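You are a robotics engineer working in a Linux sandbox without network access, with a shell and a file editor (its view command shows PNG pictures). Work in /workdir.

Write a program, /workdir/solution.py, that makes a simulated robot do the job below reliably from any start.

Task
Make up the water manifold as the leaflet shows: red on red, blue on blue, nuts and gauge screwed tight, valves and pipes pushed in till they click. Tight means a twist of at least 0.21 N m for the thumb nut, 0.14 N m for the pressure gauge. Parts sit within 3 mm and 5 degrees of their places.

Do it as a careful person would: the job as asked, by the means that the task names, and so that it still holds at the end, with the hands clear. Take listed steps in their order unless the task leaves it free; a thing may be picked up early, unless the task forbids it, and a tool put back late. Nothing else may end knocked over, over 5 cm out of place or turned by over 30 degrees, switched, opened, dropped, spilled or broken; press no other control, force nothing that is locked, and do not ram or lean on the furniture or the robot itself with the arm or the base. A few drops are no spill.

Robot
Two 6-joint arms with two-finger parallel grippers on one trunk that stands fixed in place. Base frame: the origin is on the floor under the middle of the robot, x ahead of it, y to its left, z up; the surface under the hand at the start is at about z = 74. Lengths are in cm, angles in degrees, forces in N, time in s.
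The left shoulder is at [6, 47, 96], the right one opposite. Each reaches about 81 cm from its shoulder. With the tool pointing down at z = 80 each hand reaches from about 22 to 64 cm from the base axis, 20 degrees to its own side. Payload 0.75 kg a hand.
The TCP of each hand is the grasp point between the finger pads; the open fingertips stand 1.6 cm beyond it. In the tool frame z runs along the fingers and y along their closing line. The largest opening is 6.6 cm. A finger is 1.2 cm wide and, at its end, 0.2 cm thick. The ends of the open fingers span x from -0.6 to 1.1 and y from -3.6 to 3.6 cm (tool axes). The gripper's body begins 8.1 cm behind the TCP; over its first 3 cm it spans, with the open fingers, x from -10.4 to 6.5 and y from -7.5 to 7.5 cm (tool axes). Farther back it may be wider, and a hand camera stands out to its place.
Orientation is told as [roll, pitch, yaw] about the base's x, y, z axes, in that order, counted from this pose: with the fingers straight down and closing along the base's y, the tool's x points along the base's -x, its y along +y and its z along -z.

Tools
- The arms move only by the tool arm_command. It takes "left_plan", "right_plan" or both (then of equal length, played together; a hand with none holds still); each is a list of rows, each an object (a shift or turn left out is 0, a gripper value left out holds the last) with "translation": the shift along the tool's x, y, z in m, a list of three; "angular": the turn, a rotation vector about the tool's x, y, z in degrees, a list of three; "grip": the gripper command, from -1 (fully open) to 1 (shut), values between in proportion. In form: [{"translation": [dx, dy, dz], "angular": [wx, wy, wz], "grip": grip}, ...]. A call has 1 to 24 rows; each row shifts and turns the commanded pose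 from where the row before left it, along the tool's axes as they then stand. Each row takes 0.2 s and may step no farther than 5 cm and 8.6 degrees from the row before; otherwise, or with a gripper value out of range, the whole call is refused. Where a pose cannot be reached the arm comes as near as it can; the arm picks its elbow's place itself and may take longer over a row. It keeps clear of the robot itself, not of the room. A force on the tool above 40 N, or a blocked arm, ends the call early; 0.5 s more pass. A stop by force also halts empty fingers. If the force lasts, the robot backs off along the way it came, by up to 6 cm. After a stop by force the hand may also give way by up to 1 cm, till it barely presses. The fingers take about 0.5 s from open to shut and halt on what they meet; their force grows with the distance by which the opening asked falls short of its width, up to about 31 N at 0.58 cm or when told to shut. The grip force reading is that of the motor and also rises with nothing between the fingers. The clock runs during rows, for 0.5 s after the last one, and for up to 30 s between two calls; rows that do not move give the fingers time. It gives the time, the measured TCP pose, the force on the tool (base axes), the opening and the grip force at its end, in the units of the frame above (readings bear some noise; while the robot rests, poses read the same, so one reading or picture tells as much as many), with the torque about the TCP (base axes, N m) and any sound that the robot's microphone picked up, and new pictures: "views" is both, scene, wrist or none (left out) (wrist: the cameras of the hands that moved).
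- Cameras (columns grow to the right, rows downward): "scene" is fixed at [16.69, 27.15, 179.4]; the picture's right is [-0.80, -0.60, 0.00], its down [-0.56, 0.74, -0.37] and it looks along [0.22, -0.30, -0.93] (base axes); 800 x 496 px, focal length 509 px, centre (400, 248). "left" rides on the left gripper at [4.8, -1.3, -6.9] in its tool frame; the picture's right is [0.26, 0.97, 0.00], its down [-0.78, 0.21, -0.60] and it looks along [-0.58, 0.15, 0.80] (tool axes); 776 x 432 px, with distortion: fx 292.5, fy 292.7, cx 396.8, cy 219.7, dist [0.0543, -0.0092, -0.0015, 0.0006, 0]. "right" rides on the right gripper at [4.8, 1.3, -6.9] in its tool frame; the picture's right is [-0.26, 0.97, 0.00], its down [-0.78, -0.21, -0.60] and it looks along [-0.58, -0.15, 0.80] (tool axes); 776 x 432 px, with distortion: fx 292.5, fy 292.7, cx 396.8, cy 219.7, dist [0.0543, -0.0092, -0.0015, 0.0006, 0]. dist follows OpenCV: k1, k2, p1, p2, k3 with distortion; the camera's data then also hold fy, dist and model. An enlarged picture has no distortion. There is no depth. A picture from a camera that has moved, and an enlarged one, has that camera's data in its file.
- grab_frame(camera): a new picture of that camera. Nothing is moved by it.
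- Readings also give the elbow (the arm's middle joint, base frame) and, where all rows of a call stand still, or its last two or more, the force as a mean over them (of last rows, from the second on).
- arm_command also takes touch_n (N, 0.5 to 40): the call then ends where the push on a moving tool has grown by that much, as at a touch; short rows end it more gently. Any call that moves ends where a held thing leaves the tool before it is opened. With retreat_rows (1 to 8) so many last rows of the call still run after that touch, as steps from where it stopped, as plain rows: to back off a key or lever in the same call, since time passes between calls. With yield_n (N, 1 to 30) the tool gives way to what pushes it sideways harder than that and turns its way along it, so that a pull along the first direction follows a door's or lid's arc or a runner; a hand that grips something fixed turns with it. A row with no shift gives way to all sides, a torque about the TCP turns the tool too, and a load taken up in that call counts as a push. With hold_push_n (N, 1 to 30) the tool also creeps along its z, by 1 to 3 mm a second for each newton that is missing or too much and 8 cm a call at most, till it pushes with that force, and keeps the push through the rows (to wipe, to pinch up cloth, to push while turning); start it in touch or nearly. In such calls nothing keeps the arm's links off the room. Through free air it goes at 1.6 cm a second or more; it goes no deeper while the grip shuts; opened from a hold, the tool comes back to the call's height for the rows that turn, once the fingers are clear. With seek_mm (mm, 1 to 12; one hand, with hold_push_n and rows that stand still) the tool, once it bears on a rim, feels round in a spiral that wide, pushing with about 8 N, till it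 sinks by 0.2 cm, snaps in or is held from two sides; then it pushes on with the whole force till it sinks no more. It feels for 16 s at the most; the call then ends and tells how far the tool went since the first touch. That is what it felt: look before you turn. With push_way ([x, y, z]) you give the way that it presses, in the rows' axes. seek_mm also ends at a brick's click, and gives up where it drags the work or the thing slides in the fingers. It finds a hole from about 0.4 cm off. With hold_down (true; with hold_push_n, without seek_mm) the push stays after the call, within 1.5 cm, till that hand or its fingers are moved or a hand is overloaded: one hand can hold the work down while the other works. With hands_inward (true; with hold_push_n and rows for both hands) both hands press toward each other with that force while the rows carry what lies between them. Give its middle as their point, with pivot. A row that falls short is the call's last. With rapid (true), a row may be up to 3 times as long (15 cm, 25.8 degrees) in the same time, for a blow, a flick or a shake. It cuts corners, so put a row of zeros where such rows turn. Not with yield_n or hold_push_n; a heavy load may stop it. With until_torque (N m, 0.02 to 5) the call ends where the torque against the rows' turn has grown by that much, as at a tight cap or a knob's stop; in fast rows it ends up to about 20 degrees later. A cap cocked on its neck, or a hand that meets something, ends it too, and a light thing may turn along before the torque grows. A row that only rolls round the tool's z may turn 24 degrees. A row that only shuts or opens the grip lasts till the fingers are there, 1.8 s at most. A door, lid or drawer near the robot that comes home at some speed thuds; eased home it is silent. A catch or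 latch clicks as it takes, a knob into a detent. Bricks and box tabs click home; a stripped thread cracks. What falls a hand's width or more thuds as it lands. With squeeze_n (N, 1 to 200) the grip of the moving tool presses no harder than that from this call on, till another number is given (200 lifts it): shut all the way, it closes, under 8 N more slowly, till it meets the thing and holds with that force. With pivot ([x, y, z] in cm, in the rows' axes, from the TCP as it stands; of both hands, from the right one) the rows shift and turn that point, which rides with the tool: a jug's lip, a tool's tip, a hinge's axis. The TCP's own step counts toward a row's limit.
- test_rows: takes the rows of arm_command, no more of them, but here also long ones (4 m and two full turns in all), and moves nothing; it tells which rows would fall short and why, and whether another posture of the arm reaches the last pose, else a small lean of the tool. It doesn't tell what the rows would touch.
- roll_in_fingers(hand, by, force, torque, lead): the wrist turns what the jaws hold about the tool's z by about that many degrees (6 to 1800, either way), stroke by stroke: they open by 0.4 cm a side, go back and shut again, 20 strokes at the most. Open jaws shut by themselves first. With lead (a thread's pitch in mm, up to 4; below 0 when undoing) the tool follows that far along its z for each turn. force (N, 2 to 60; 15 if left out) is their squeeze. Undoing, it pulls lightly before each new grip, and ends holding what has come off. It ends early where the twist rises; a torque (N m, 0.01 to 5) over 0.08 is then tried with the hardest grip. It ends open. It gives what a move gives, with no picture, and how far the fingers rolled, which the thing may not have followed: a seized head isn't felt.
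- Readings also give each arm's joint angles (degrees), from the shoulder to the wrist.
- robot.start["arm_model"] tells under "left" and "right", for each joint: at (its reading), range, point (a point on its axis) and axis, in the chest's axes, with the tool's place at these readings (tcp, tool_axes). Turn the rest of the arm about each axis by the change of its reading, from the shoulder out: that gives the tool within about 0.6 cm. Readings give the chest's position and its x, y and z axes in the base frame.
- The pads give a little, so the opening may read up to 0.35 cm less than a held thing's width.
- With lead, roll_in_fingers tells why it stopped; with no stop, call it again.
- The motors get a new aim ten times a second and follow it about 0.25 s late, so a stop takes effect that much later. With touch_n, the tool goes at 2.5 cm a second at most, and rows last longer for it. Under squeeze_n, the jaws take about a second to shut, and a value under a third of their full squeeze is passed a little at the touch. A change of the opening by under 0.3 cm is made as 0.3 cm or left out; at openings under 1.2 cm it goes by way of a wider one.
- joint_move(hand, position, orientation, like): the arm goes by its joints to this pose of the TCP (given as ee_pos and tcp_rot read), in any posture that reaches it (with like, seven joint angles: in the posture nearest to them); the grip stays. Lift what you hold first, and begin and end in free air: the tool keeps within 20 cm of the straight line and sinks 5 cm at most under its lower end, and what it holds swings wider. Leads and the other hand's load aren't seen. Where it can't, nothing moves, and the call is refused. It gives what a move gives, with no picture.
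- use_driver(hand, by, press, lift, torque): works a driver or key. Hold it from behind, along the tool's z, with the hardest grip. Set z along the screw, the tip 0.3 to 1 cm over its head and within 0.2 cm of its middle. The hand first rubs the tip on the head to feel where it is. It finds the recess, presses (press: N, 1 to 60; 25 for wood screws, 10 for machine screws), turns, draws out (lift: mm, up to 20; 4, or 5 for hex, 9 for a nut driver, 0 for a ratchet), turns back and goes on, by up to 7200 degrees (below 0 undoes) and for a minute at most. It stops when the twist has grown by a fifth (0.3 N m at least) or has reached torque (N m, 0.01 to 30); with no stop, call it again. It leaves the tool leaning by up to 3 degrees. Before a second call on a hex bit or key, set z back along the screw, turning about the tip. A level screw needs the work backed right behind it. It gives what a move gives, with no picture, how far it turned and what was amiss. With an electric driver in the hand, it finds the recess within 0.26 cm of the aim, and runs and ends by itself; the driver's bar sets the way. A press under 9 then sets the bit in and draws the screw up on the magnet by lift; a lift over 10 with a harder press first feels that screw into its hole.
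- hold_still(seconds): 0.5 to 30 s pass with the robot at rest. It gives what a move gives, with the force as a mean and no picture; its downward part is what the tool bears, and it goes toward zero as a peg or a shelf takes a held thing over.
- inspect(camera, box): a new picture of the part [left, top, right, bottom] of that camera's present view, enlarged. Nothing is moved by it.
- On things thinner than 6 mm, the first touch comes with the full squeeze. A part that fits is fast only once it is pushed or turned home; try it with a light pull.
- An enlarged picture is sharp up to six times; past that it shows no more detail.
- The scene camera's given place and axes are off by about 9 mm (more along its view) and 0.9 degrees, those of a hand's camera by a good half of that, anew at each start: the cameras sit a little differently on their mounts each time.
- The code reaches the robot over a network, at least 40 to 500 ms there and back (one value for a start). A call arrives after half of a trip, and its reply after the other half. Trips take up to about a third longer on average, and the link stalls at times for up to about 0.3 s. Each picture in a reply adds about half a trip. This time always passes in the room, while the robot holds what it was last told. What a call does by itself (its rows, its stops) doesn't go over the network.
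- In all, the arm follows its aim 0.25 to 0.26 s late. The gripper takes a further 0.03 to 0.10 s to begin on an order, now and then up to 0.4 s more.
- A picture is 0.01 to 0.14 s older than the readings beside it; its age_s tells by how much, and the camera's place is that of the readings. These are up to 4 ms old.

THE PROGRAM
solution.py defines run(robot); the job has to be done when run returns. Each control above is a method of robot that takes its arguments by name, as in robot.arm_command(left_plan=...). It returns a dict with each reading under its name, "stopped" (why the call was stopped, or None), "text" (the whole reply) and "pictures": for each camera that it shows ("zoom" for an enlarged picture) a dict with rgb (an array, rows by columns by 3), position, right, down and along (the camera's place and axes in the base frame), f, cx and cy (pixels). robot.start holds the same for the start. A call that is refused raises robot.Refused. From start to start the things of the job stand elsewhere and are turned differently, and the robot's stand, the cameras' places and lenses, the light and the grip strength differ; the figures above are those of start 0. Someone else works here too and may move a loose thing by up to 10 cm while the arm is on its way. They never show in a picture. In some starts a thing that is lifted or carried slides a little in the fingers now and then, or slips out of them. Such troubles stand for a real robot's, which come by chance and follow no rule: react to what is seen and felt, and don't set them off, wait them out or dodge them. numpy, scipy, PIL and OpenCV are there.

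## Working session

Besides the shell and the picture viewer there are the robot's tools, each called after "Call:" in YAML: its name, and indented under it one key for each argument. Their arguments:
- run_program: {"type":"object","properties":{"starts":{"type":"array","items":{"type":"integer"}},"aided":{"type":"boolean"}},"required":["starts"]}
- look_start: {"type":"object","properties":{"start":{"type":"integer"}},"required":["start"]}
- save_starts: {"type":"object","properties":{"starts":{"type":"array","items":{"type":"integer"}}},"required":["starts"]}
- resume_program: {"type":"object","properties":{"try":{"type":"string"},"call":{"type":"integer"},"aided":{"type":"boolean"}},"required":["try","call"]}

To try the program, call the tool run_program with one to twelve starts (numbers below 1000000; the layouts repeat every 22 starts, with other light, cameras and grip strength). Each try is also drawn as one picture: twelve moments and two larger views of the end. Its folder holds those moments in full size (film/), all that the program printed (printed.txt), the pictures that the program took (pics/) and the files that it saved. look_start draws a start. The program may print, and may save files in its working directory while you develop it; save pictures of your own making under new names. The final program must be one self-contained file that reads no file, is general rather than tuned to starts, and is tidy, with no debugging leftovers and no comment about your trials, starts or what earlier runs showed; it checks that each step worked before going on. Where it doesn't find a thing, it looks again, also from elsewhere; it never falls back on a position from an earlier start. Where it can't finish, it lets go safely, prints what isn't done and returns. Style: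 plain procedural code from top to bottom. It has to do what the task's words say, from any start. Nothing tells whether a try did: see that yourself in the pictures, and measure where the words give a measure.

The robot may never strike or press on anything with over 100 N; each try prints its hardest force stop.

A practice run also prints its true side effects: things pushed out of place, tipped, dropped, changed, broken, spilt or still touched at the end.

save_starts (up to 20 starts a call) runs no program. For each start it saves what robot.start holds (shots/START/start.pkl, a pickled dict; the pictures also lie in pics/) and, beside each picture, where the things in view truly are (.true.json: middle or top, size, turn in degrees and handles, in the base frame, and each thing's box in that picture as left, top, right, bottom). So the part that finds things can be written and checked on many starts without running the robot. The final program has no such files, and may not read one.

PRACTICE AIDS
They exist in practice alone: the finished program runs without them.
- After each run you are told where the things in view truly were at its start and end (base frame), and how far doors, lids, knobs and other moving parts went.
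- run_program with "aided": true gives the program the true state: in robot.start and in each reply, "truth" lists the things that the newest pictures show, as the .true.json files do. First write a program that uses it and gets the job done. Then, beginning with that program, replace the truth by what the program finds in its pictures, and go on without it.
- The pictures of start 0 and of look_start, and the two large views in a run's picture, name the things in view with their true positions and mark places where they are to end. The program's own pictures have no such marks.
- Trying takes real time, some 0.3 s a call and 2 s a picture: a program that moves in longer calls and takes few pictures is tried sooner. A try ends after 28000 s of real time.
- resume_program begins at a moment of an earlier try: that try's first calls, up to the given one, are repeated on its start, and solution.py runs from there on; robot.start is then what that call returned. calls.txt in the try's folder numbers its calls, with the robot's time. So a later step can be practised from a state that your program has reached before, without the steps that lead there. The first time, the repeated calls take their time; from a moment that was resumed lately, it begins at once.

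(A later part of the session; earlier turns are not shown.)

```bash
cd /workdir && cat src/i_*.py
```

```text
# ---------------------------------------------------------------- planning grasps and hand-overs

LEAST_REACH_LEFT, RISE, REGRASP_COST, NARROWING = 2.6, 4.0, 14.0, 0.7
LEANS = (-90, -75, -60, -50, -40, -30, -20, -10, 0, 10, 20, 30, 40, 50, 60, 75, 90)
FULL_TURN = range(0, 360, 15)
# For each kind: its width between the fingers, how much wider they open, and the axis about which it is round or long.
GRIP = {'valve': (2.45, 1.4, Z), 'pipe': (1.5, 1.7, Z), 'nut': (3.1, 1.4, Z), 'gauge': (4.8, 1.6, Z),
        'header': (2.4, 2.6, X), 'bar': (2.4, 1.4, Y), 'board': (3.04, 1.4, Z)}


def width_for(kind, holds):
    """A part's width between the fingers, for tool poses in its frame."""
    if kind != 'valve':
        return np.full(holds.shape[:-2], GRIP[kind][0])
    height = (holds @ np.r_[PAD, 1])[..., 2]
    return np.select([height < 2, (height < 6) & (np.abs(holds[..., 1, 1]) > 0.79)], [1.5, 3.62], GRIP[kind][0])


def opening_for(kind, holds):
    return width_for(kind, holds) + GRIP[kind][1]


def pinch(point, azimuth, lean, roll=0):
    """The tool's pose, in a part's frame, in which the pads meet at this point."""
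    return pose(point, turn(Z * azimuth) @ turn(X * roll) @ tool_rotation(0, lean)) @ pose(-PAD)


def closes_freely(shape, tool, width):
    """Whether nothing that sticks out of the part gets between the fingers."""
    x, y, z = apply(inverse(tool), shape.edges[:, :3]).T
    x0, x1, inner, _ = finger_section(z)
    between = (z < 1.85) & (x > x0 - 0.25) & (x < x1 + 0.25) & (np.abs(y) < OPEN / 2)
    return not (between & (np.abs(y) > width / 2 + inner + 0.15)).any()


def valve_ways():
    """A valve is held beside its handle or across it, and by one of its ends where it lies too near to something."""
    beside = [((0, 0, z), azimuth, lean, 0, (lean / 25) ** 2 + (z < 6) / 2)
              for z in (5.9, 6.8) for azimuth in FULL_TURN for lean in LEANS[1:-1] if abs(wrap(azimuth, 180)) > 40]
    beside = [way for way in beside if closes_freely(shape_of('valve', RED), pinch(*way[:4]), GRIP['valve'][0] + 0.1)]
    across = [(turn(Z * (side + off)) @ (-0.25 * np.sign(lean), (-0.6, 0.6)[side > 0], 4.7), side + off, lean, 0,
               (lean / 35) ** 2 + (off / 15) ** 2 + 1) for side in (0, 180) for off in range(-30, 31, 10) for lean in LEANS]
    ends = [(turn(Z * azimuth) @ (-0.25 * np.sign(lean), 0, z), azimuth, lean, 0, 25)
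            for z in (0.7, 7.3) for azimuth in FULL_TURN for lean in (-90, 90)]
    return beside + across + ends


@cache
def grasps_of(kind, colour):
    """The ways to hold a part: tool poses in its frame with their costs, and the turns that leave the part the same."""
    spins = [np.eye(4)]
    if kind == 'header':
        ways = [((0.3, 0, 2.5), azimuth, lean, roll, (lean / 30) ** 2 + (roll / 25) ** 2)
                for azimuth in (0, 180) for lean in LEANS[3:-3] for roll in range(-30, 31, 10)]
        ways += [((PORT_X[1], 0, 5.0), azimuth, lean, 0, 50) for azimuth in (90, 270) for lean in LEANS[2:-2]]
    elif kind == 'bar':
        spins.append(flat_pose(0, 0, 0, 180))
        ways = [((0, y, 1.15 + abs(roll) / 40), 90, lean, roll, (lean / 30) ** 2 + abs(y) / 2 + (roll / 4) ** 2)
                for y in (-3, 0, 3) for lean in LEANS[3:-3] for roll in (-14, -7, 0, 7, 14)]
    elif kind == 'board':
        ways = [((x, y, BOARD_HEIGHT + 1.2), azimuth, lean, 0, (lean / 15) ** 2) for x in (-STUD_X, STUD_X)
                for y in (-ROW_Y, ROW_Y) for azimuth in (90, 270) for lean in LEANS[4:-4]]
    elif kind == 'valve':
        ways = valve_ways()
    else:
        spins = [flat_pose(0, 0, 0, azimuth) for azimuth in FULL_TURN]
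        heights = {'pipe': (6.0, 7.4), 'nut': (1.35,), 'gauge': (3.2,)}[kind]
        ways = [((0, 0, z), 0, lean, 0, (lean / 25) ** 2 + (z > 7)) for z in heights for lean in LEANS]
        ways = [way for way in ways if closes_freely(shape_of(kind, colour), pinch(*way[:4]), GRIP[kind][0] + 0.1)]
    return Record(tools=np.array([pinch(*way[:4]) for way in ways]), costs=np.array([way[4] for way in ways]),
                  spins=np.array(spins))


def posture_costs(arm, tools):
    """How awkward each of these tool poses is for the arm; infinite where it can't get there."""
    joints, left = true_joints(arm, tools)
    joints = joints - arm.errors[OFFSETS]
    inside = np.minimum(joints - JOINT_LOW, JOINT_HIGH - joints).min(-1)
    cost = (np.maximum(6.5 - left, 0) / 1.6) ** 2 + (np.maximum(25 - joints[..., 4], 0) / 8) ** 2
    cost += (np.maximum(25 - inside, 0) / 15) ** 2 + (np.maximum(left - 25, 0) / 6) ** 2
    beside = stand_clearance(arm, tools)
    cost += np.maximum(4.5 - beside, 0) ** 2
    return np.where((inside > 6) & (joints[..., 4] > 10) & (left > LEAST_REACH_LEFT) & (beside > 1.5), cost, np.inf), joints


def reach_costs(arm, tools):
    """The cost of coming down to each of these tool poses from above; it is higher where something went wrong before."""
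    (low, low_joints), (high, high_joints) = posture_costs(arm, tools), posture_costs(arm, pose(Z * RISE) @ tools)
    camera_rise = tools[..., 2, :3] @ arm.mount[:3, 2]
    cost = (low + high) / 2 + (np.maximum(camera_rise + 0.6, 0) / 0.3) ** 2
    for failed in arm.failures:
        cost += 8 * ((norm((tools - failed)[..., :3, 3], axis=-1) < 2.5) & (norm((tools - failed)[..., :3, :3], axis=(-2, -1)) < 0.45))
    return np.where(np.abs(high_joints - low_joints).max(-1) < 45, cost, np.inf)


@cache
def room_of_part(kind, colour, up):
    """A room with nothing but the part, afloat, with this direction of its own upward; and the part's pose in it."""
    at = pose(Z * (TABLE + 16), Rotation.align_vectors([Z], [up])[0].as_matrix())
    return make_room([make_thing(kind, colour, at)]), at


def own_clearance(part, at, holds):
    """The gap between a part at this pose and the open hand, at each of these tool poses in its frame."""
    room, afloat = room_of_part(part.kind, part.colour, tuple(at[2, :3].round(1)))
    return hand_clearance(room, afloat @ holds, opening_for(part.kind, holds))


def grasp_costs(room, arm, part, at, tools):
    """The cost of taking or leaving the part, at this pose, with each of the tool poses given in its frame.

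    A grasp that is only clear with the fingers less open and a little higher costs much more.
    """
    costs = reach_costs(arm, at @ tools)
    reached = np.isfinite(costs)
    if room is not None and reached.any():
        holds = tools[reached]
        openings, own_gaps = opening_for(part.kind, holds), 3 * own_clearance(part, at, holds)
        gaps = np.minimum(arm_clearance(room, arm, at @ holds, openings), own_gaps)
        extra, tight = np.where(gaps > 0.1, 1 / np.maximum(gaps, 0.2) ** 2, np.inf), (gaps <= 0.1) & (own_gaps > 0.1)
        if tight.any():
            extra[tight] = np.where(arm_clearance(room, arm, shifted(at, Z * 0.3) @ holds[tight], openings[tight] - NARROWING) > 0.1, 45, np.inf)
        costs[reached] += extra
    return costs


def make_place(base, at, depth=0.0, cost=0.0, seat=None):
    """A place for a part: on what, where on that, and how deep it has to be lowered into it."""
    return Record(base=base, at=at, depth=depth, cost=cost, seat=seat)


def pose_of(place):
    return place.base.pose @ place.at


def can_screw(holds):
    return holds[..., 2, 2] < -0.99


def place_costs(room, arm, part, place, holds):
    """The costs of the holds (tool poses in the part's frame) at a place, for each spin of the part."""
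    costs = grasp_costs(room, arm, part, pose_of(place), grasps_of(part.kind, part.colour).spins[:, None] @ holds)
    if place.seat and part.kind in TIGHT:
        costs[:, ~can_screw(holds)] += np.inf if place.seat.part else REGRASP_COST
    return costs


def free_holes(job, part):
    """The empty holes in the trays that can keep this part upright."""
    taken, places = np.array([thing.pose[:3, 3] for thing in without(standing(job), [part])]), []
    for tray in of_kind(job, 'tray') * (part.kind in SUNK):
        for kind, slot, hole in tray_slots(tray.colour):
            fits = hole and (kind != 'gauge' or part.kind == 'gauge')
            if fits and norm(taken - apply(tray.pose, slot[:3, 3]), axis=1).min() > 1.5:
                depth = SUNK[part.kind] + 1.2 * (part.kind == 'gauge' != kind)
                places += [make_place(tray, flat_pose(*slot[:2, 3], TRAY_HEIGHT - depth, yaw), depth, (kind != part.kind) / 2)
                           for yaw in range(0, 360, 45 if part.kind == 'valve' else 360)]
    return places


def flat_rests(job, room, part):
    """Clear flat spots on the trays and on the table between them where the part can lie as it lay.

    A header is set upright, and a lying part that has to be stood up gets its top turned toward a shoulder.
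    """
    (left, right), places, random = of_kind(job, 'tray'), [], np.random.default_rng(job.doubt)
    most = 80 + 20 * job.doubt
    skin, stands_up = skin_of(part.kind, part.colour), part.kind in SUNK and is_lying(part)
    attitude = np.eye(3) if part.kind == 'header' else part.attitude
    if part.kind == 'valve' and stands_up:
        attitude = rolled_down(pose(rotation=turn(Y * np.copysign(90, -attitude[2, 0]))))[:3, :3]
    for attempt in range(40 * most):
        ends = [apply(tray.pose, (random.uniform(-14, 14), 0, 0)) for tray in (left, right)]
        spot = ends[0] + random.uniform() * (ends[1] - ends[0])
        toward = azimuth_of(job.arms[attempt % 2].shoulder - spot) - azimuth_of(attitude[:, 2])
        at = pose(spot, turn(Z * (random.normal(toward, 30) if stands_up else random.uniform(0, 360))) @ attitude)
        points = apply(at, skin)
        tops = top_at(room, points)
        lift = Z * (tops.max() - points[:, 2].min())
        if np.ptp(tops) < 0.1 and clearance(room, points + lift + Z * 0.3) > 1.2:
            base = base_under(job, spot)
            places.append(make_place(base, inverse(base.pose) @ shifted(at, lift), cost=1 + 20 * (part.kind in SUNK and not stands_up)))
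            if len(places) == most:
                break
    return places


def covers(thing, point):
    local = apply(inverse(thing.pose), point)[:2]
    return bool((local > thing.shape.low[:2]).all() and (local < thing.shape.high[:2]).all())


def base_under(job, point):
    return next((thing for thing in standing(job) if thing.kind in ('tray', 'board') and covers(thing, point)), job.things[0])


def is_lying(part):
    return part.attitude[2, 2] < 0.7


def plan_route(job, part, goals, with_rests):
    """The cheapest way to bring a part to one of the goals, by way of rests where one grasp won't do.

    Gives the first arm and grasp, and all places with the cost that is left once the part is there.
    """
    room, grasps = room_without(job, part), grasps_of(part.kind, part.colour)
    rests = free_holes(job, part) + flat_rests(job, room, part) if with_rests else []
    places, doubt = goals + rests, job.doubt * job.random.random((2, len(grasps.costs)))
    costs = np.array([[place_costs(room, arm, part, place, grasps.tools).min(0) for place in places] for arm in job.arms])
    fees = np.array([place.cost + REGRASP_COST * (index >= len(goals)) for index, place in enumerate(places)])
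    left = np.where(np.arange(len(places)) < len(goals), fees, np.inf)
    for _ in range(4):
        onward = (costs + left[:, None]).min(1) + grasps.costs + doubt
        left[len(goals):] = ((costs + onward[:, None]).min((0, 2)) + fees)[len(goals):]
    picks = np.array([grasp_costs(room, arm, part, part.pose, grasps.spins[:, None] @ grasps.tools) for arm in job.arms])
    totals = picks + onward[:, None]
    arm, spin, grasp = np.unravel_index(totals.argmin(), totals.shape)
    return Record(part=part, cost=totals.min(), arm=job.arms[arm], spin=grasps.spins[spin], hold=grasps.tools[grasp],
                  places=places, left=left, room=room)


def best_route(job, parts, goals):
    """The cheapest route of any of these parts."""
    routes = [plan_route(job, part, goals, False) for part in parts]
    if min(route.cost for route in routes) > 1.3 * REGRASP_COST:
        routes = [plan_route(job, part, goals, True) for part in parts]
    route = min(routes, key=lambda route: route.cost)
    if not np.isfinite(route.cost):
        raise Setback(f'no way to carry the {name_of(route.part)} was found')
    return route


def best_place(arm, route):
    """Where to bring the part as it truly sits in the hand, or nearly so, and with which spin; None if nowhere."""
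    holds = np.array([inverse(arm.hold), route.hold])
    doubts = [0, 8 if max(np.divide(gap(*holds), (0.8, 20))) < 1 else np.inf]
    totals = np.array([(place_costs(route.room, arm, arm.held, place, holds) + doubts).min(1) + left
                       for place, left in zip(route.places, route.left)])
    if not np.isfinite(totals).any():
        return None
    place, spin = np.unravel_index(totals.argmin(), totals.shape)
    return route.places[place], grasps_of(arm.held.kind, arm.held.colour).spins[spin]


def make_seats():
    """The parts' places on the board in the leaflet's order, each with the seat under it and how deep it goes in."""
    def seat(kind, colour, x, y, z, depth, under=None):
        return Record(kind=kind, colour=colour, at=flat_pose(x, y, BOARD_HEIGHT + z), depth=depth, under=under,
                      part=None, fast=False, done=False)

    headers = {colour: seat('header', colour, 0, side * ROW_Y, 0, 0.94) for colour, side in SIDE.items()}
    clamped = STUD_TOP - BOARD_HEIGHT - BLOCK_HEIGHT
    bars = [seat('bar', None, x, 0, BLOCK_HEIGHT, clamped) for x in (-STUD_X, STUD_X)]
    nuts = [seat('nut', None, x, 0, BLOCK_HEIGHT + 1.2, clamped - 1.2) for x in (-STUD_X, STUD_X)]
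    gauge = seat('gauge', None, GAUGE_X, ROW_Y, GAUGE_PORT_TOP - 0.8, 0.8, headers[BLUE])
    valves = [seat('valve', colour, x, side * ROW_Y, PORT_TOP - SUNK['valve'], SUNK['valve'], headers[colour])
              for colour, side in SIDE.items() for x in PORT_X]
    pipes = [seat('pipe', valve.colour, *valve.at[:2, 3], PORT_TOP + VALVE_TOP - SUNK['valve'] - 2.3, 2.3, valve) for valve in valves]
    return [*headers.values(), *bars, *nuts, gauge, *valves, *pipes]


def place_of(job, seat):
    """A seat as a place on the part under it, or on the board."""
    if seat.under:
        return make_place(seat.under.part, inverse(seat.under.at) @ seat.at, seat.depth, seat=seat)
    return make_place(of_kind(job, 'board')[0], seat.at, seat.depth, seat=seat)


def open_seats(job):
    """The unfinished seats of the leaflet's current step."""
    unfinished = [seat for seat in job.seats if not seat.done]
    return [seat for seat in unfinished if seat.kind == unfinished[0].kind]


def parts_for(job, seat):
    """The parts that could go in a seat."""
    return [part for part in standing(job) if (part.kind, part.colour) == (seat.kind, seat.colour) and part.seat is None]


def part_for(job, seat):
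    """The part that suits a seat best when the like seats get theirs too."""
    seats, parts = [other for other in open_seats(job) if other.colour == seat.colour and not other.part], parts_for(job, seat)
    costs = [[min(plan_route(job, part, [place_of(job, other)], False).cost, 2 * REGRASP_COST)
              + (norm((part.pose - pose_of(place_of(job, other)))[:3, 3]) / 20) ** 2 for part in parts] for other in seats]
    return [parts[column] for row, column in zip(*linear_sum_assignment(costs)) if seats[row] is seat]
```

```bash
cd /workdir && cat src/j_*.py
```

```text
# ---------------------------------------------------------------- taking and putting parts

LOAD, STROKE, SAG_MARGIN, TWIST_MARGIN = {'header': 1.0}, 150, 1.5, 0.13
LEAD_IN = {'nut': 0.57, 'gauge': 0.27}  # how far a part sinks before its thread begins
FINGERTIP, FIRM_SLACK = np.array([0.33, 0, 1.6]), np.array([0.08, 0.08, 0.2, 0.6, 0.6, 0])


def look_at(job, arm, thing, slack=None, member=None):
    """Looks at a thing, and more widely if it isn't found well at once. Gives the view.

    The board under a seated part is looked for too, and so is a member of the thing's group.
    """
    outer = [(root_of(thing), slack_of(root_of(thing)))] * bool(thing.seat)
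    focus = outer + [(thing, slack_of(thing) if slack is None else np.array(slack))]
    focus += [(member, 0.35 * slack_of(member))] if member else []
    for widening, enough in ((1, 0.62), (3, SEEN)):
        view = look(job, arm, [(other, widening * spread) for other, spread in focus])
        if view.shares[len(outer)] > enough:
            return view
    if thing.kind not in BASES and not (thing.seat and (thing.seat.fast or thing.seat.done)):
        lose(thing)
    raise Setback(f'the {name_of(thing)} is not where it was')


def hover_height(job, arm, tool, least, opening):
    """How far above a tool pose the hand and its load are safe even if they arrive a little off."""
    rises = np.arange(least, 16, 0.5)
    gaps = load_clearance(make_room(standing(job)), arm, np.array([shifted(tool, Z * (rise - 1.2)) for rise in rises]), opening)
    return rises[np.argmax(np.r_[gaps[:-1] > 1.3, True])]


def approach(job, route):
    """Brings the open hand over a part and looks where that truly lies; tells whether the grasp still serves."""
    arm, part, hold = route.arm, route.part, route.hold
    planned = part.pose = part.pose @ route.spin
    for other in without(job.arms, [arm]):
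        park(job, other)
    arm.target, opening = planned @ hold, opening_for(part.kind, hold)
    opening -= NARROWING * (arm_clearance(route.room, arm, arm.target[None], opening)[0] <= 0.1)
    top = apply(planned, skin_of(part.kind, part.colour))[:, 2].max()
    rise = hover_height(job, arm, arm.target, np.clip(top + 0.7 - apply(arm.target, FINGERTIP)[2], 2, 7), opening)
    travel(job, arm, raised(arm, arm.target, rise + SAG_MARGIN))
    set_opening(job, arm, opening)
    for _ in range(4):
        look_at(job, arm, part)
        if gap(part.pose, planned)[0] > 1.5:
            return False
        above = raised(arm, part.pose @ hold, rise)
        far = miss_of(arm, above) > 0.8
        settle(job, arm, above, 0.15)
        if not far:
            break
    return np.isfinite(grasp_costs(room_without(job, part), arm, part, part.pose, hold[None])[0])


def grip(job, route):
    """Lowers the open fingers round a part, guided by the hand camera, and shuts them."""
    arm, part, hold = route.arm, route.part, route.hold
    deeper = Z * -0.35 * (part.kind == 'valve' and is_lying(part))
    if (tool_pose(arm) - part.pose @ hold)[2, 3] > RISE + 1.5:
        settle(job, arm, shifted(part.pose @ hold, Z * RISE), 0.2)
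    glide(job, arm, shifted(part.pose @ hold, Z * 0.3), step=0.8)
    look_at(job, arm, part)
    settle(job, arm, shifted(part.pose @ hold, deeper), 0.12)
    if miss_of(arm, part.pose @ hold) > 0.45:
        raise Setback(f'the fingers did not get round the {name_of(part)}')
    set_opening(job, arm, 0, squeeze_n=200)
    debug('gripped', arm.width, base_twist(part.pose @ hold, tool_pose(arm)))  #dbg
    if abs(arm.width + 0.05 - width_for(part.kind, hold)) > 0.4:
        raise Setback(f'the fingers missed the {name_of(part)}')
    arm.hold = inverse(tool_pose(arm)) @ part.pose
    arm.hold[1, 3] -= apply(arm.hold @ hold, PAD)[1]


def reach_for(job, parts, goals):
    """Plans how to bring one of the parts to one of the goals, and grips that part. Gives the route."""
    for _ in range(4):
        route = best_route(job, parts, goals)
        say('route', name_of(route.part), route.arm.name, route.cost, route.part.pose[:3, 3], 'lean', angle_between((route.part.pose @ route.spin @ route.hold)[:3, 2], -Z))  #dbg
        if approach(job, route):
            grip(job, route)
            route.arm.held = route.part
            return route
    raise Setback(f'the hand did not get over the {name_of(parts[0])}')


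def check_load(job, arm, view):
    still_held(arm)
    if see_held(job, arm, view) < SEEN and see_held(job, arm, view, 4.0) < SEEN:
        raise Setback(f'the {name_of(arm.held)} is not seen in the hand')


def lift(job, arm):
    """Lifts the gripped part out of its place and looks how it sits in the hand."""
    part = arm.held
    above = shifted(tool_pose(arm), Z * (part.depth + 1.8))
    arm.origin = make_place(part.base, inverse(part.base.pose) @ part.pose, part.depth)
    lift_off(part)
    arm.lag_covariance = arm.lag_covariance + lag_doubt(LOAD.get(part.kind, 0.3))
    glide(job, arm, above, step=0.8)
    settle(job, arm, above, 0.4)
    check_load(job, arm, look(job, arm))


def tool_over(arm, place, spin, rise):
    return shifted(pose_of(place) @ spin, Z * rise) @ inverse(arm.hold)


def height_over(arm, place):
    return (arm.held.pose[:3, 3] - pose_of(place)[:3, 3])[2]


def look_at_place(job, arm, place):
    view = look_at(job, arm, root_of(place.base), member=place.base.base and place.base) if place.depth else look(job, arm)
    check_load(job, arm, view)


def aim(job, arm, place, spin, rise, tolerance):
    """Brings the held part to this height over its place by looking and correcting."""
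    for _ in range(4):
        look_at_place(job, arm, place)
        goal = tool_over(arm, place, spin, rise)
        miss = miss_of(arm, goal)
        debug('aim', miss)  #dbg
        settle(job, arm, goal, tolerance)
        if miss < 3 * tolerance:
            break


def lower(job, arm, place, spin, rise):
    """Lowers the held part gently; gives how much too high it stays."""
    glide(job, arm, tool_over(arm, place, spin, rise), step=0.4, free=False)
    debug('lower to', rise, 'at', height_over(arm, place), base_twist(tool_over(arm, place, spin, rise), tool_pose(arm)), joint_lag(arm) - arm.bias)  #dbg
    return height_over(arm, place) - rise


def wiggle(job, arm, place, spin, rise):
    """Presses the held part lightly on its place and feels round in a small spiral; gives how much too high it stays."""
    goal, sway = tool_over(arm, place, spin, rise), 9 * (arm.held.kind == 'bar')
    offsets = [turn(Z * 60 * row) @ X * radius for row, radius in enumerate(np.linspace(0.15, 0.4, 18))] + [0 * X]
    path = [about(pose(pose_of(place)[:3, 3]), np.r_[offset, Z * sway * offset[0]]) @ goal for offset in offsets]
    follow(job, arm, [joints_to_read(arm, tool) for tool in path], free=False)
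    debug('wiggle to', rise, 'at', height_over(arm, place), base_twist(goal, tool_pose(arm)), joint_lag(arm) - arm.bias)  #dbg
    return height_over(arm, place) - rise


def start_thread(job, arm, place):
    """Turns the held part a little, in any hold, so that its thread can catch."""
    glide(job, arm, about(pose(pose_of(place)[:3, 3]), (0, 0, -0.3, 0, 0, -12)) @ tool_pose(arm), step=0.8, free=False)


def withstands_pull(job, arm):
    before = tool_pose(arm)
    glide(job, arm, shifted(before, Z * 0.9), step=0.4, free=False)
    debug('pull rose', (tool_pose(arm) - before)[2, 3])  #dbg
    caught = (tool_pose(arm) - before)[2, 3] < 0.4
    if caught:
        glide(job, arm, before, free=False)
    return caught


def goes_in(job, arm, place, spin):
    """Lowers the held part into its place and feels round where it meets the rim; tells whether it went in."""
    lead_in = LEAD_IN.get(arm.held.kind) if place.seat else None
    for move in (lower, wiggle):
        if move(job, arm, place, spin, place.depth - 0.8) < 0.45 and not lead_in:
            return True
        if lead_in:
            look_at_place(job, arm, place)
            debug('sunk', place.depth - height_over(arm, place))  #dbg
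            if height_over(arm, place) < place.depth - lead_in / 2:
                return True
    if lead_in:
        start_thread(job, arm, place)
    return bool(lead_in) and withstands_pull(job, arm)


def viewing_pose(arm, point):
    """A tool pose from which the hand camera looks down on a point."""
    way = (point - arm.shoulder) * (1, 1, 0)
    spot = arm.shoulder + unit(way) * np.clip(norm(way) - 14, 25, 50)
    return pose(spot, tool_rotation(azimuth_of(way)))


def get_bearings(job, arm):
    """Learns the errors of an arm's readings from its own fingertips and from views of its tray and the board."""
    for width in (3.0, OPEN):
        set_opening(job, arm, width)
        calibrate_camera(job, arm)
    for thing in (min(of_kind(job, 'tray'), key=lambda tray: norm(centre_of(tray) - arm.shoulder)), of_kind(job, 'board')[0]):
        travel(job, arm, viewing_pose(arm, centre_of(thing)))
        if look(job, arm).share < SEEN:
            raise Setback(f'the {arm.name} hand camera does not see the {name_of(thing)}')
    park(job, arm)
    arm.has_bearings = True


def enter(job, arm, place, spin):
    """Starts the held part in its place; where it lands on the rim it is tried again, then a little to each side."""
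    arm.target = tool_over(arm, place, spin, 0)
    travel(job, arm, raised(arm, arm.target, hover_height(job, arm, arm.target, place.depth + 1.5, arm.width) + SAG_MARGIN))
    aim(job, arm, place, spin, place.depth + 1.5, 0.2)
    for attempt in range(6):
        aside = make_place(place.base, shifted(place.at, turn(Z * 90 * attempt) @ X * 0.17 * (attempt > 1)), place.depth, seat=place.seat)
        aim(job, arm, aside, spin, place.depth + 0.4, 0.1)
        if place.depth == 0 or goes_in(job, arm, aside, spin):
            return
        glide(job, arm, tool_over(arm, place, spin, place.depth + 0.6), step=0.5)
    raise Setback(f'the {name_of(arm.held)} did not go in')


def set_down(job, arm, place, spin):
    """Lowers the held part all the way into a place that it has entered, easing it where it sticks."""
    if place.seat and arm.held.kind == 'bar':
        aim(job, arm, place, spin, 1.3, 0.15)
    for _ in range(3):
        if place.depth == 0 or arm.held.kind in SUNK:
            lower(job, arm, place, spin, -0.5)
            return
        if any(move(job, arm, place, spin, -0.5) < 0.85 for move in (lower, wiggle)):
            return
        aim(job, arm, place, spin, 1.3, 0.1)


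def let_go(job, arm, place):
    part = arm.held
    set_opening(job, arm, opening_for(part.kind, inverse(arm.hold)))
    come_to_rest(part, place)
    arm.held = None
    arm.lag_covariance = arm.lag_covariance + lag_doubt(LOAD.get(part.kind, 0.3))


def press(job, arm, goal, force):
    """Commands the joints beyond a tool pose by as much as gives this downward force there."""
    joints = joints_to_read(arm, goal)
    beyond = -force * np.degrees(jacobian(arm.shoulder, joints)[2]) / 100 / STIFFNESS
    aim_now = arm.joints + joint_lag(arm) - arm.bias
    return follow(job, arm, np.linspace(aim_now, joints + beyond, 4)[1:], free=False)


def push_home(job, arm, goal):
    """Pushes down at a tool pose, harder and harder till there is a click."""
    for force in (3, 9, 15, 21, 27, 32):
        reply = press(job, arm, goal, force)
        debug('press', force, base_twist(goal, tool_pose(arm)), joint_lag(arm) - arm.bias, reply[arm.name + '_force'], arm.width)  #dbg
        clicked = 'snap' in job.heard or 'click' in job.heard
        if clicked or reply['short']:
            break
    press(job, arm, tool_pose(arm), 0)
    return clicked


def push_on_top(job, arm, part):
    """Pushes a part home with the shut fingertips on its top, where the pads have slid along it."""
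    def tips_over(rise):
        return pose(part.pose[:3, 3] + Z * (part.shape.high[2] + rise), rotation) @ pose(-FINGERTIP)

    rotation = tool_pose(arm)[:3, :3]
    glide(job, arm, shifted(tool_pose(arm), Z * (tips_over(2.0) - tool_pose(arm))[2, 3]), step=0.8)
    set_opening(job, arm, 0)
    for rise in (2.0, 0.8):
        settle(job, arm, tips_over(rise), 0.12)
        look_at(job, arm, part, FIRM_SLACK)
    settle(job, arm, tips_over(0.6), 0.1)
    glide(job, arm, tips_over(-1.0 * (part.kind == 'valve')), step=0.4, free=False)
    return push_home(job, arm, shifted(tips_over(0), Z * (tool_pose(arm) - tips_over(0))[2, 3]))


def swivel(job, arm, place):
    """Turns the held valve in its socket till its handle points as the leaflet shows."""
    for _ in range(4):
        look_at_place(job, arm, place)
        error = yaw_of(inverse(pose_of(place)) @ arm.held.pose)
        debug('swivel', error, height_over(arm, place))  #dbg
        if abs(error) < 1.3:
            return
        glide(job, arm, about(pose_of(place), (0, 0, 0, 0, 0, -error)) @ tool_pose(arm), free=False)


def twirl(job, arm, angle, step, **options):
    """Rolls the upright hand about the middle of its fingertips, in 24 rows at most.

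    That point lies off the tool's axis, which the waist and the wrist make up for since they have little friction.
    """
    slope, commands = jacobian(arm.shoulder, arm.joints)[:2, [0, 4]], []
    for roll in np.linspace(0, angle, int(abs(angle) / step) + 2)[1:25]:
        joints = arm.joints + arm.bias
        joints[[0, 4]] += np.linalg.solve(slope, (arm.read[:3, :3] @ (FINGERTIP - turn(Z * roll) @ FINGERTIP))[:2])
        joints[5] += roll
        commands.append(forward(arm.shoulder, joints)[0])
    return send(job, arm, commands, rapid=step > 8.4, **options)


def centre_on(job, arm, part, place):
    """Looks how far a part is screwed in and sets the open hand upright on its axis; gives what is left to go."""
    look_at(job, arm, part, (0.04, 0.04, 0.25, 0.3, 0.3, 0))
    left, rotation = (part.pose - pose_of(place))[2, 3], tool_rotation(yaw_of(tool_pose(arm) @ pose(rotation=TOOL_DOWN)))
    tips = part.pose[:3, 3] + Z * {'nut': 0.62, 'gauge': 2.35}[part.kind]
    debug('centring, left', left, base_twist(pose(tips, rotation) @ pose(-FINGERTIP), tool_pose(arm)))  #dbg
    settle(job, arm, pose(tips, rotation) @ pose(-FINGERTIP), 0.16)
    return left


def twist_in(arm, reply):
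    return -np.dot(reply[arm.name + '_ft_torque'], arm.read[:3, 2])


def tighten(job, arm, wanted):
    """Twists the gripped part on, a little harder each time; tells whether it withstood the wanted twist twice."""
    angle, twists = 2.5, []
    while len(twists) < 7 and sum(twist > wanted for twist in twists) < 2:
        twists.append(twist_in(arm, twirl(job, arm, angle, 5)))
        angle += 0.5 * (twists[-1] < wanted + 0.04)
        debug('twist', twists[-1], arm.joints[5], joint_lag(arm)[5] - arm.bias[5], arm.width)  #dbg
    return sum(twist > wanted for twist in twists) == 2


def screw_down(job, arm, place):
    """Turns the held part down its thread stroke by stroke, slowly near the end; tells whether it got tight."""
    part, tight = arm.held, False
    let_go(job, arm, place)
    part.pose = shifted(pose_of(place), Z * (part.pose - pose_of(place))[2, 3])
    for stroke in range(18):
        twirl(job, arm, -STROKE - arm.joints[5], 24)
        left, seated = centre_on(job, arm, part, place), False
        set_opening(job, arm, 0, squeeze_n=200)
        while arm.joints[5] < STROKE - 20 and not seated:
            reply = twirl(job, arm, STROKE - arm.joints[5], 8.3 if left > 0.35 else 4.2, until_torque=0.18)
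            seated = reply['short'] or twist_in(arm, reply) > 0.25
            debug('stroke', stroke, seated, arm.joints[5], (tool_pose(arm) @ pose(FINGERTIP) - part.pose)[:3, 3], arm.width, reply[arm.name + '_ft_torque'])  #dbg
        tight = seated and tighten(job, arm, TIGHT[part.kind] + TWIST_MARGIN) and left < 0.45
        set_opening(job, arm, sum(GRIP[part.kind][:2]))
        if tight:
            break
        part.pose = shifted(part.pose, Z * -0.08)
    return tight


def make_fast(job, arm, place, spin):
    """Screws or pushes the held part home in its seat, and lets go."""
    part, seat = arm.held, place.seat
    if part.kind in TIGHT:
        seat.fast = screw_down(job, arm, place)
        return
    seat.fast = seat.fast or push_home(job, arm, tool_over(arm, place, spin, 0))
    if part.kind == 'valve':
        swivel(job, arm, place)
    let_go(job, arm, place)
    seat.fast = seat.fast or push_on_top(job, arm, part)


def finish(job, arm, place, spin):
    """Brings home a held part that has entered its place, lets go and looks how it sits."""
    part, seat = arm.held, place.seat
    only_started = seat and part.kind in TIGHT and not can_screw(inverse(arm.hold))
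    fastened = seat and part.kind in (*TIGHT, *SUNK) and not only_started
    if fastened:
        come_to_rest(part, place)
        make_fast(job, arm, place, spin)
    elif only_started:
        start_thread(job, arm, place)
        let_go(job, arm, place)
    else:
        set_down(job, arm, place, spin)
        let_go(job, arm, place)
    glide(job, arm, shifted(tool_pose(arm), Z * 3), step=0.8)
    if not seat or only_started:
        part.pose = shifted(pose_of(place) @ spin, Z * (part.pose - pose_of(place))[2, 3] * bool(seat))
        look_at(job, arm, part)
        say('rested', name_of(part), pose_twist(inverse(pose_of(place) @ spin) @ part.pose))  #dbg
        return
    part.pose = pose_of(place) @ spin
    look_at(job, arm, part, np.r_[FIRM_SLACK[:5], slack_of(part)[5]])
    error = np.abs(pose_twist(inverse(pose_of(place) @ spin) @ part.pose))
    say('put', name_of(part), seat.fast, pose_twist(inverse(pose_of(place) @ spin) @ part.pose))  #dbg
    if (fastened and not seat.fast) or error[:3].max() > 0.4 or error[3:].max() > 3.5:
        raise Setback(f'the {name_of(part)} is not home')
    part.pose[2, 3], seat.done = pose_of(place)[2, 3], True


def put(job, arm, place, spin):
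    job.heard = ''
    enter(job, arm, place, spin)
    save_state(job)  #dbg
    finish(job, arm, place, spin)


def carry(job, parts, goals):
    """Brings one of the parts to one of the goals, by way of rests where one grasp won't do."""
    for _ in range(5):
        route = reach_for(job, parts, goals)
        lift(job, route.arm)
        choice = best_place(route.arm, route)
        if not choice:
            raise Setback(f'the {name_of(route.part)} sits badly in the hand')
        put(job, route.arm, *choice)
        if any(choice[0] is goal for goal in goals):
            return
        parts = [route.part]
    raise Setback(f'the {name_of(parts[0])} did not get to its place')


def fill(job, seat):
    """Fills a seat, or finishes the part that is already in it."""
    place = place_of(job, seat)
    if seat.part and seat.kind in (*TIGHT, *SUNK):
        arm = reach_for(job, [seat.part], [place]).arm
        job.heard, spins = '', grasps_of(seat.kind, seat.colour).spins
        finish(job, arm, place, min(spins, key=lambda spin: gap(pose_of(place) @ spin, seat.part.pose)[1]))
        return
    if not (seat.part or parts_for(job, seat)):
        raise Setback(f'no {name_of(seat)} is found')
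    carry(job, [seat.part] if seat.part else (job.doubt < 4 and part_for(job, seat)) or parts_for(job, seat), [place])
```

```bash
cd /workdir && cat src/k_*.py
```

```text
# ---------------------------------------------------------------- finding things

ZOOM = 3
TELLING = np.where(np.isin(sorted(LOOKS), (RED, BLUE)), 2.0, 1.0)
# The ways in which each kind can rest: how far it is tipped over, and how far it is rolled about its own z.
RESTS = {'valve': [(0, 0), (180, 0), *[(90, roll) for roll in (25, 74, 135, 225, 286, 335)]],
         'pipe': [(0, 0), (180, 0), (90, 0)], 'nut': [(0, 0), (180, 0), (90, 0)],
         'gauge': [(0, 0), (180, 0), (50, 0), (90, 0)], 'bar': [(0, 0), (90, 90)], 'header': [(0, 0), (90, 0), (-90, 0)]}


def grid_over(x, y, z):
    return np.stack(np.meshgrid(x, y, z, indexing='ij'), -1).reshape(-1, 3)


def balanced(view, fingers=()):
    """The view with its colours corrected so that the table's wood has its usual colour."""
    pixels = project(view, grid_over(np.arange(32, 68), np.arange(-55, 60), TABLE))
    wood = np.median(look_up(view.rgb, pixels[None, in_view(view, pixels)])[0], 0)
    view.features, view.fingers = colour_features(view.rgb * (LOOKS[WOOD][0] / wood).astype(np.float32)), list(fingers)
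    return view


def scene_view(robot):
    """A sharp view from the scene camera, put together from enlarged pictures with their exposures matched."""
    plain = robot.grab_frame(camera='scene')['pictures']['scene']
    size = np.array(plain['rgb'].shape[1::-1])
    whole = dict(plain, dist=None, rgb=cv2.resize(plain['rgb'], size * ZOOM), **{key: ZOOM * plain[key] for key in ('f', 'cx', 'cy')})
    for tile in product(range(ZOOM), repeat=2):
        (left, top), (right, bottom) = (np.multiply(tile, size // ZOOM - 1) + [(0, 0), size // ZOOM + 3]).tolist()
        part = robot.inspect(camera='scene', box=[left, top, right, bottom])['pictures']['zoom']
        gain = np.median(plain['rgb'][top:bottom, left:right] / (cv2.resize(part['rgb'], (right - left, bottom - top)) + 0.5), (0, 1))
        scale = whole['f'] / part['f']
        shift = [whole[key] - 0.5 - scale * (part[key] - 0.5) for key in ('cx', 'cy')]
        cv2.warpAffine(np.clip(part['rgb'] * gain, 0, 255).astype(np.uint8), np.c_[scale * np.eye(2), shift], size * ZOOM,
                       whole['rgb'], borderMode=cv2.BORDER_TRANSPARENT)
    return balanced(make_view(whole))


def patch_of(view, others, middle, half, cell):
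    """A level square of the view, cell by cell: how much better each material fits there than the things known."""
    offsets = np.arange(-round(half / cell), round(half / cell) + 1) * cell
    points, eye = middle + grid_over(offsets, offsets, 0), view.pose[:3, 3]
    pixels, rays = project(view, points), unit(points - eye)
    distance, expected, _ = cast(others, eye, rays)
    features = look_up(view.features, pixels.reshape(len(offsets), -1, 2)).reshape(-1, 1, 3)
    density = np.exp(-0.5 * (((features - COLOUR) / SPREAD) ** 2).sum(-1)) / SPREAD.prod(1)
    likeness = density / (density + 0.08 * density.max(1, keepdims=True) + 0.3)
    explained = likeness[np.arange(len(rays)), expected]
    shown = in_view(view, pixels) & (expected != PAPER) & (expected != HAND)
    gains = (likeness - np.maximum(explained, 0.4)[:, None]) / 0.6 * shown[:, None] * TELLING
    return Record(eye=eye, rays=rays, side=len(offsets), gains=gains.astype(np.float32), distance=distance,
                  expected=expected, shown=shown)


def extent_of(view, group):
    """The middle of some things, half the side of the level square that they cover in the view, and a fitting cell size."""
    corners, eye = np.concatenate([box_corners(thing) for thing in group]), view.pose[:3, 3]
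    middle = corners.mean(0)
    cast_down = eye + (corners - eye) * (middle - eye)[2] / np.minimum((corners - eye)[:, 2:], -1)
    half = norm(cast_down - middle, axis=1).max()
    return middle, half, np.clip(half / 24, 0.2, 1.2)


def evidence(view, group, others):
    """How much of the view is better explained with these things than without, and how much of it they cover (cm2)."""
    middle, half, cell = extent_of(view, group)
    patch = patch_of(view, others, middle, half, cell)
    distance, material, _ = cast(group, patch.eye, patch.rays)
    seen = np.flatnonzero((distance < patch.distance + 0.05) & (material != patch.expected) & patch.shown)
    return patch.gains[seen, material[seen]].sum() * cell ** 2, len(seen) * cell ** 2


def moved_copies(group, at):
    """Copies of things, moved together so that the first has this pose."""
    return [make_thing(thing.kind, thing.colour, at @ inverse(group[0].pose) @ thing.pose) for thing in group]


def rest_poses(thing, spot):
    """The poses in which a thing can lie or stand at a spot, in all directions."""
    skin, poses = skin_of(thing.kind, thing.colour), []
    for tip, roll in RESTS.get(thing.kind, [(0, 0)]):
        same_all_round = tip % 180 == 0 and thing.kind in ('pipe', 'nut', 'gauge')
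        yaws = range(0, 360, 360 if same_all_round else 15 if thing.kind in TIGHT or thing.kind in SUNK else 6)
        for yaw in range(-30, 31, 5) if thing.kind == 'leaflet' else yaws:
            rotation = turn(Z * yaw) @ turn(X * tip) @ turn(Z * roll)
            points = skin @ rotation.T
            poses.append(pose(spot - np.r_[points.mean(0)[:2], points[:, 2].min()], rotation))
    return poses


def sweep(view, group, others, spot, reach):
    """Tries a group of things in every rest pose at every place near a spot; gives the best scores with their poses."""
    rests = [moved_copies(group, at) for at in rest_poses(group[0], spot)]
    middle = extent_of(view, rests[0])[0]
    half = max(extent[1] + norm(extent[0] - middle) for extent in (extent_of(view, rest) for rest in rests))
    cell = np.clip(half / 24, 0.25, 1.2)
    margin = round(reach / cell)
    patch = patch_of(view, others, middle, half + (margin + 2) * cell, cell)
    side, found = patch.side - 2 * margin, []
    floor = np.where(patch.expected == WOOD, -0.5, -0.1)[:, None]
    gains = np.ascontiguousarray(np.maximum(patch.gains, floor).T.reshape(-1, patch.side, patch.side), np.float32)
    rays = patch.rays.reshape(patch.side, -1, 3)[margin:-margin, margin:-margin].reshape(-1, 3)
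    for rest in rests:
        distance, material, _ = (values.reshape(side, side) for values in cast(rest, patch.eye, rays))
        inside = np.isfinite(distance).astype(np.float32)
        masks = {index: (material == index).astype(np.float32) for index in set(material.flat) - {WOOD, ANY}}
        ring = cv2.dilate(inside, np.ones((7, 7))) - cv2.dilate(inside, np.ones((3, 3)))
        alike = sum(np.maximum(gains[index], 0) * mask.sum() for index, mask in masks.items())
        scores = sum(cv2.matchTemplate(gains[index], mask, cv2.TM_CCORR) for index, mask in masks.items())
        scores -= cv2.matchTemplate(alike, ring / ring.sum(), cv2.TM_CCORR)
        for _ in range(2):
            x, y = np.unravel_index(scores.argmax(), scores.shape)
            found.append((scores[x, y] * cell ** 2, shifted(rest[0].pose, np.array([x - margin, y - margin, 0]) * cell)))
            scores[max(x - 10, 0):x + 11, max(y - 10, 0):y + 11] = -np.inf
    return found


def best_apart(found, most):
    """The best scored poses, no two of them alike."""
    chosen = []
    for score, at in sorted(found, key=lambda pair: -pair[0]):
        if score > 0.5 and len(chosen) < most and all(max(np.divide(gap(at, other), (2.5, 40))) > 1 for other in chosen):
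            chosen.append(at)
    return chosen


def rest_on(room, thing, eye, tilts=(0,)):
    """Slides a thing along the line of sight till it lies on what is under it, at the tilt that brings it lowest."""
    skin, options = skin_of(thing.kind, thing.colour), []
    middle, rises = apply(thing.pose, skin.mean(0)), np.arange(-14, 14, 0.05)
    sight, across = (eye - middle) / (eye - middle)[2], np.cross(Z, thing.pose[:3, :3] @ GRIP.get(thing.kind, [Z])[-1])
    for tilt in tilts:
        at = about(pose(middle), np.r_[0, 0, 0, across * tilt]) @ thing.pose
        points = apply(at, skin[::len(skin) // 150 + 1]) + rises[:, None, None] * sight
        rise = rises[(points[..., 2] >= top_at(room, points)).all(1).argmax()]
        options.append((rise + 0.02 * abs(tilt), shifted(at, rise * sight)))
    return min(options, key=lambda option: option[0])[1]


def try_pose(view, room, group, others, at, hole=None):
    """Fits a group of things to the view, starting from a pose in a hole or on the open ground, and scores the result."""
    copies, eye, kind = moved_copies(group, at), view.pose[:3, 3], group[0].kind
    tilt = 8 * (abs(at[2, 2]) < 0.95)
    for scale in (1, 0.4):
        rolls_down = kind == 'valve' and abs(copies[0].pose[2, 2]) < 0.15 and -0.65 < copies[0].pose[2, 1] < 0.65
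        if rolls_down:
            copies = moved_copies(group, rolled_down(copies[0].pose))
        if not hole and kind not in BASES:
            copies = moved_copies(group, rest_on(room, copies[0], eye, range(-36, 37, 4) if tilt and scale == 1 else (0,)))
        spread = np.diag([0.15 if hole else 0.6] * 2 + [0.3 * bool(hole and hole.seat), tilt, tilt, 15 if kind in SUNK else 2.5])
        if tilt and not rolls_down:
            spread[3:, 2] = 2 * tilt * copies[0].pose[:3, :3] @ GRIP[kind][2]
        result = fit(view, copies, [freedom(copies, pose(centre_of(copies[0])), scale * spread)], others, [0])
        copies = moved_copies(group, result.poses[0])
    return Record(thing=group[0], copies=copies, hole=hole, share=result.share)


def holes_for(job, part):
    """The tray holes and the seats into which a lost part may have slid."""
    seats = [seat for seat in open_seats(job) if (seat.kind, seat.colour, seat.part) == (part.kind, part.colour, None)]
    return [place for place in [place_of(job, seat) for seat in seats] + free_holes(job, part) if not is_lost(place.base)]


def place_under(job, part):
    """The hole or seat in which a part stands, or else the open ground."""
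    for place in holes_for(job, part):
        offset = (part.pose - pose_of(place))[:3, 3]
        if part.pose[2, 2] > 0.95 and norm(offset[:2]) < 0.7 and offset[2] < place.depth + 0.3:
            return place
    return make_place(base_under(job, centre_of(part)), None)


def trials_for(job, view, room, thing, spots, reach):
    """The likeliest poses of a lost thing in a view."""
    group, known = group_of(job, thing), standing(job) + view.fingers
    holes = holes_for(job, thing)
    scores = [evidence(view, moved_copies(group, pose_of(hole)), known)[0] for hole in holes]
    trials = [try_pose(view, room, group, known, pose_of(hole), hole) for hole, score in zip(holes, scores)
              if score > max(0.5, 0.8 * max(scores))]
    count = sum(other.lost and other.shape is thing.shape for other in job.things)
    for coarse in best_apart([pair for spot in spots for pair in sweep(view, group, known, spot, reach)], 2 * count + 1):
        middle = centre_of(moved_copies(group, coarse)[0])
        for at in best_apart(sweep(view, group, known, np.r_[middle[:2], TABLE], 0.25 * reach), 2):
            trials.append(try_pose(view, room, group, known, at))
    return trials


def convincing(job, view, trial):
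    """Whether a trial explains enough of the view, better than the same part in the other colour, and lies on the table."""
    found = trial.copies[0]
    if centre_of(found)[0] < front_line(job) - 6:
        return False
    if found.kind in BASES:
        return trial.gain > 30
    twins = [make_thing(found.kind, colour, found.pose) for colour in SIDE if found.colour not in (None, colour)]
    rivals = [evidence(view, [twin], standing(job) + view.fingers)[0] for twin in twins]
    return trial.share > SEEN and trial.gain > max([(0.1 if trial.share > 0.6 else 0.2) * trial.area, 1.5] + rivals)


def find(job, view, spots, reach, kinds=RESTS):
    """Looks for the lost things of these kinds within reach of the spots, and keeps the best matches first."""
    room = make_room(standing(job))
    room.tops = cv2.erode(room.tops, np.ones((5, 5)))
    lost = {name_of(thing): thing for thing in job.things if thing.lost and thing.kind in kinds}
    trials = [trial for thing in lost.values() for trial in trials_for(job, view, room, thing, spots, reach)]
    while trials:
        for trial in trials:
            trial.gain, trial.area = evidence(view, trial.copies, standing(job) + view.fingers)
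        best = max(trials, key=lambda trial: trial.gain * (trial.share + 0.3 + 0.2 * bool(trial.hole)))
        thing = next(thing for thing in job.things if thing.lost and thing.shape is best.thing.shape)
        debug('trial', name_of(thing), convincing(job, view, best), best.hole and best.hole.base.kind, best.gain, best.area, best.share, best.copies[0].pose[:3, 3], best.copies[0].pose[2, :3])  #dbg
        if convincing(job, view, best):
            move_group(job, thing, best.copies[0].pose @ inverse(thing.pose))
            thing.lost = False
            if thing.kind not in BASES:
                come_to_rest(thing, place_under(job, thing))
        trials = [trial for trial in without(trials, [best]) if trial.gain > 1.5
                  and any(thing.lost and thing.shape is trial.thing.shape for thing in job.things)]


def front_line(job):
    """The x of the trays' front ends, behind which the table is sure to be."""
    return min([box_corners(tray)[:, 0].min() for tray in of_kind(job, 'tray') if not tray.lost], default=0)


def check_places(job, view):
    """Fits the scene camera and all things to the view together; things that are not in their places are lost."""
    things = standing(job)
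    loose = [thing for thing in top_down(job) if not thing.seat]
    freedoms = [freedom(group_of(job, thing), pose(centre_of(thing)), slack_of(thing) * (1, 1, 0, 1, 1, 1) * (6 if thing.kind in BASES else 0.5))
                for thing in loose]
    wide = [1 + index for index, thing in enumerate(loose) if thing.kind in ('board', 'tray') and job.camera is not None]
    result = fit(view, things, [freedom(things, view.pose, (0.5, 0.5, 0.9, 0.6, 0.6, 0.6))] + freedoms, (), wide, 4000)
    job.camera = view.pose = inverse(result.moves[0]) @ view.pose
    poses = inverse(result.moves[0]) @ result.poses
    for thing in loose:
        if result.shares[index_of(things, thing)] > SEEN or thing.kind in BASES:
            move_group(job, thing, poses[index_of(things, thing)] @ inverse(thing.pose))
    for thing in top_down(job):
        clamped = thing.seat and (thing.seat.fast or (thing.seat.done and any(seat.fast for seat in job.seats)))
        if thing.kind != 'tray' and not is_lost(thing) and not clamped:
            group = group_of(job, thing)
            gain, area = evidence(view, group, without(standing(job), group))
            debug('check', name_of(thing), gain, area, result.shares[index_of(things, thing)])  #dbg
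            if area > 2 and gain < (-0.3 if result.shares[index_of(things, thing)] > 0.3 else 0.3) * area:
                lose(thing)


def survey(job):
    """Finds everything with the scene camera, while the arms are parked."""
    view = scene_view(job.robot)
    view.pose = view.pose if job.camera is None else job.camera
    find(job, view, grid_over(48, (-36, 0, 36), TABLE), 20, ('board', 'tray'))
    if any(tray.lost for tray in of_kind(job, 'tray')):
        raise Setback('the trays are not seen')
    between = np.mean([centre_of(tray) for tray in of_kind(job, 'tray')], 0)
    find(job, view, grid_over(between[0] + 30, between[1], TABLE), 14, ('leaflet',))
    check_places(job, view)
    find(job, view, grid_over(48, (-36, 0, 36), TABLE), 20, ('board',))
    for _ in range(2):
        find(job, view, grid_over((36, 66), np.arange(-60, 61, 30), TABLE), 16)


def search_with_hands(job, kind):
    """Looks for lost parts of a kind with the hand cameras, from several places, till one is found."""
    lost = [thing for thing in of_kind(job, kind) if thing.lost]
    for arm in job.arms[::job.random.choice((-1, 1))]:
        for spot in job.random.permutation(grid_over(front_line(job) + np.array([6, 28]), arm.side * np.array([0, 22, 44]), TABLE)):
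            if all(thing.lost for thing in lost):
                travel(job, arm, viewing_pose(arm, spot))
                view = balanced(look(job, arm), fingers_of(arm, tool_pose(arm)))
                find(job, view, spot + grid_over((-9, 0, 9), (-9, 0, 9), 0), 5.5, (kind,))
        park(job, arm)


def make_things():
    """The things of the job, all still to be found. The parts are looked for in their trays first."""
    table, board, leaflet = (make_thing(kind, None, pose(Z * TABLE)) for kind in ('table', 'board', 'leaflet'))
    things = [table, board, leaflet]
    for colour in SIDE:
        tray = make_thing('tray', colour, table.pose)
        things.append(tray)
        for kind, slot, hole in tray_slots(colour):
            things.append(make_thing(kind, colour if kind in ('header', 'valve', 'pipe') else None, tray.pose @ slot))
            come_to_rest(things[-1], make_place(tray, slot, SUNK[kind] if hole else 0.0))
    for thing in things:
        thing.lost = thing.kind in BASES
    return things
```

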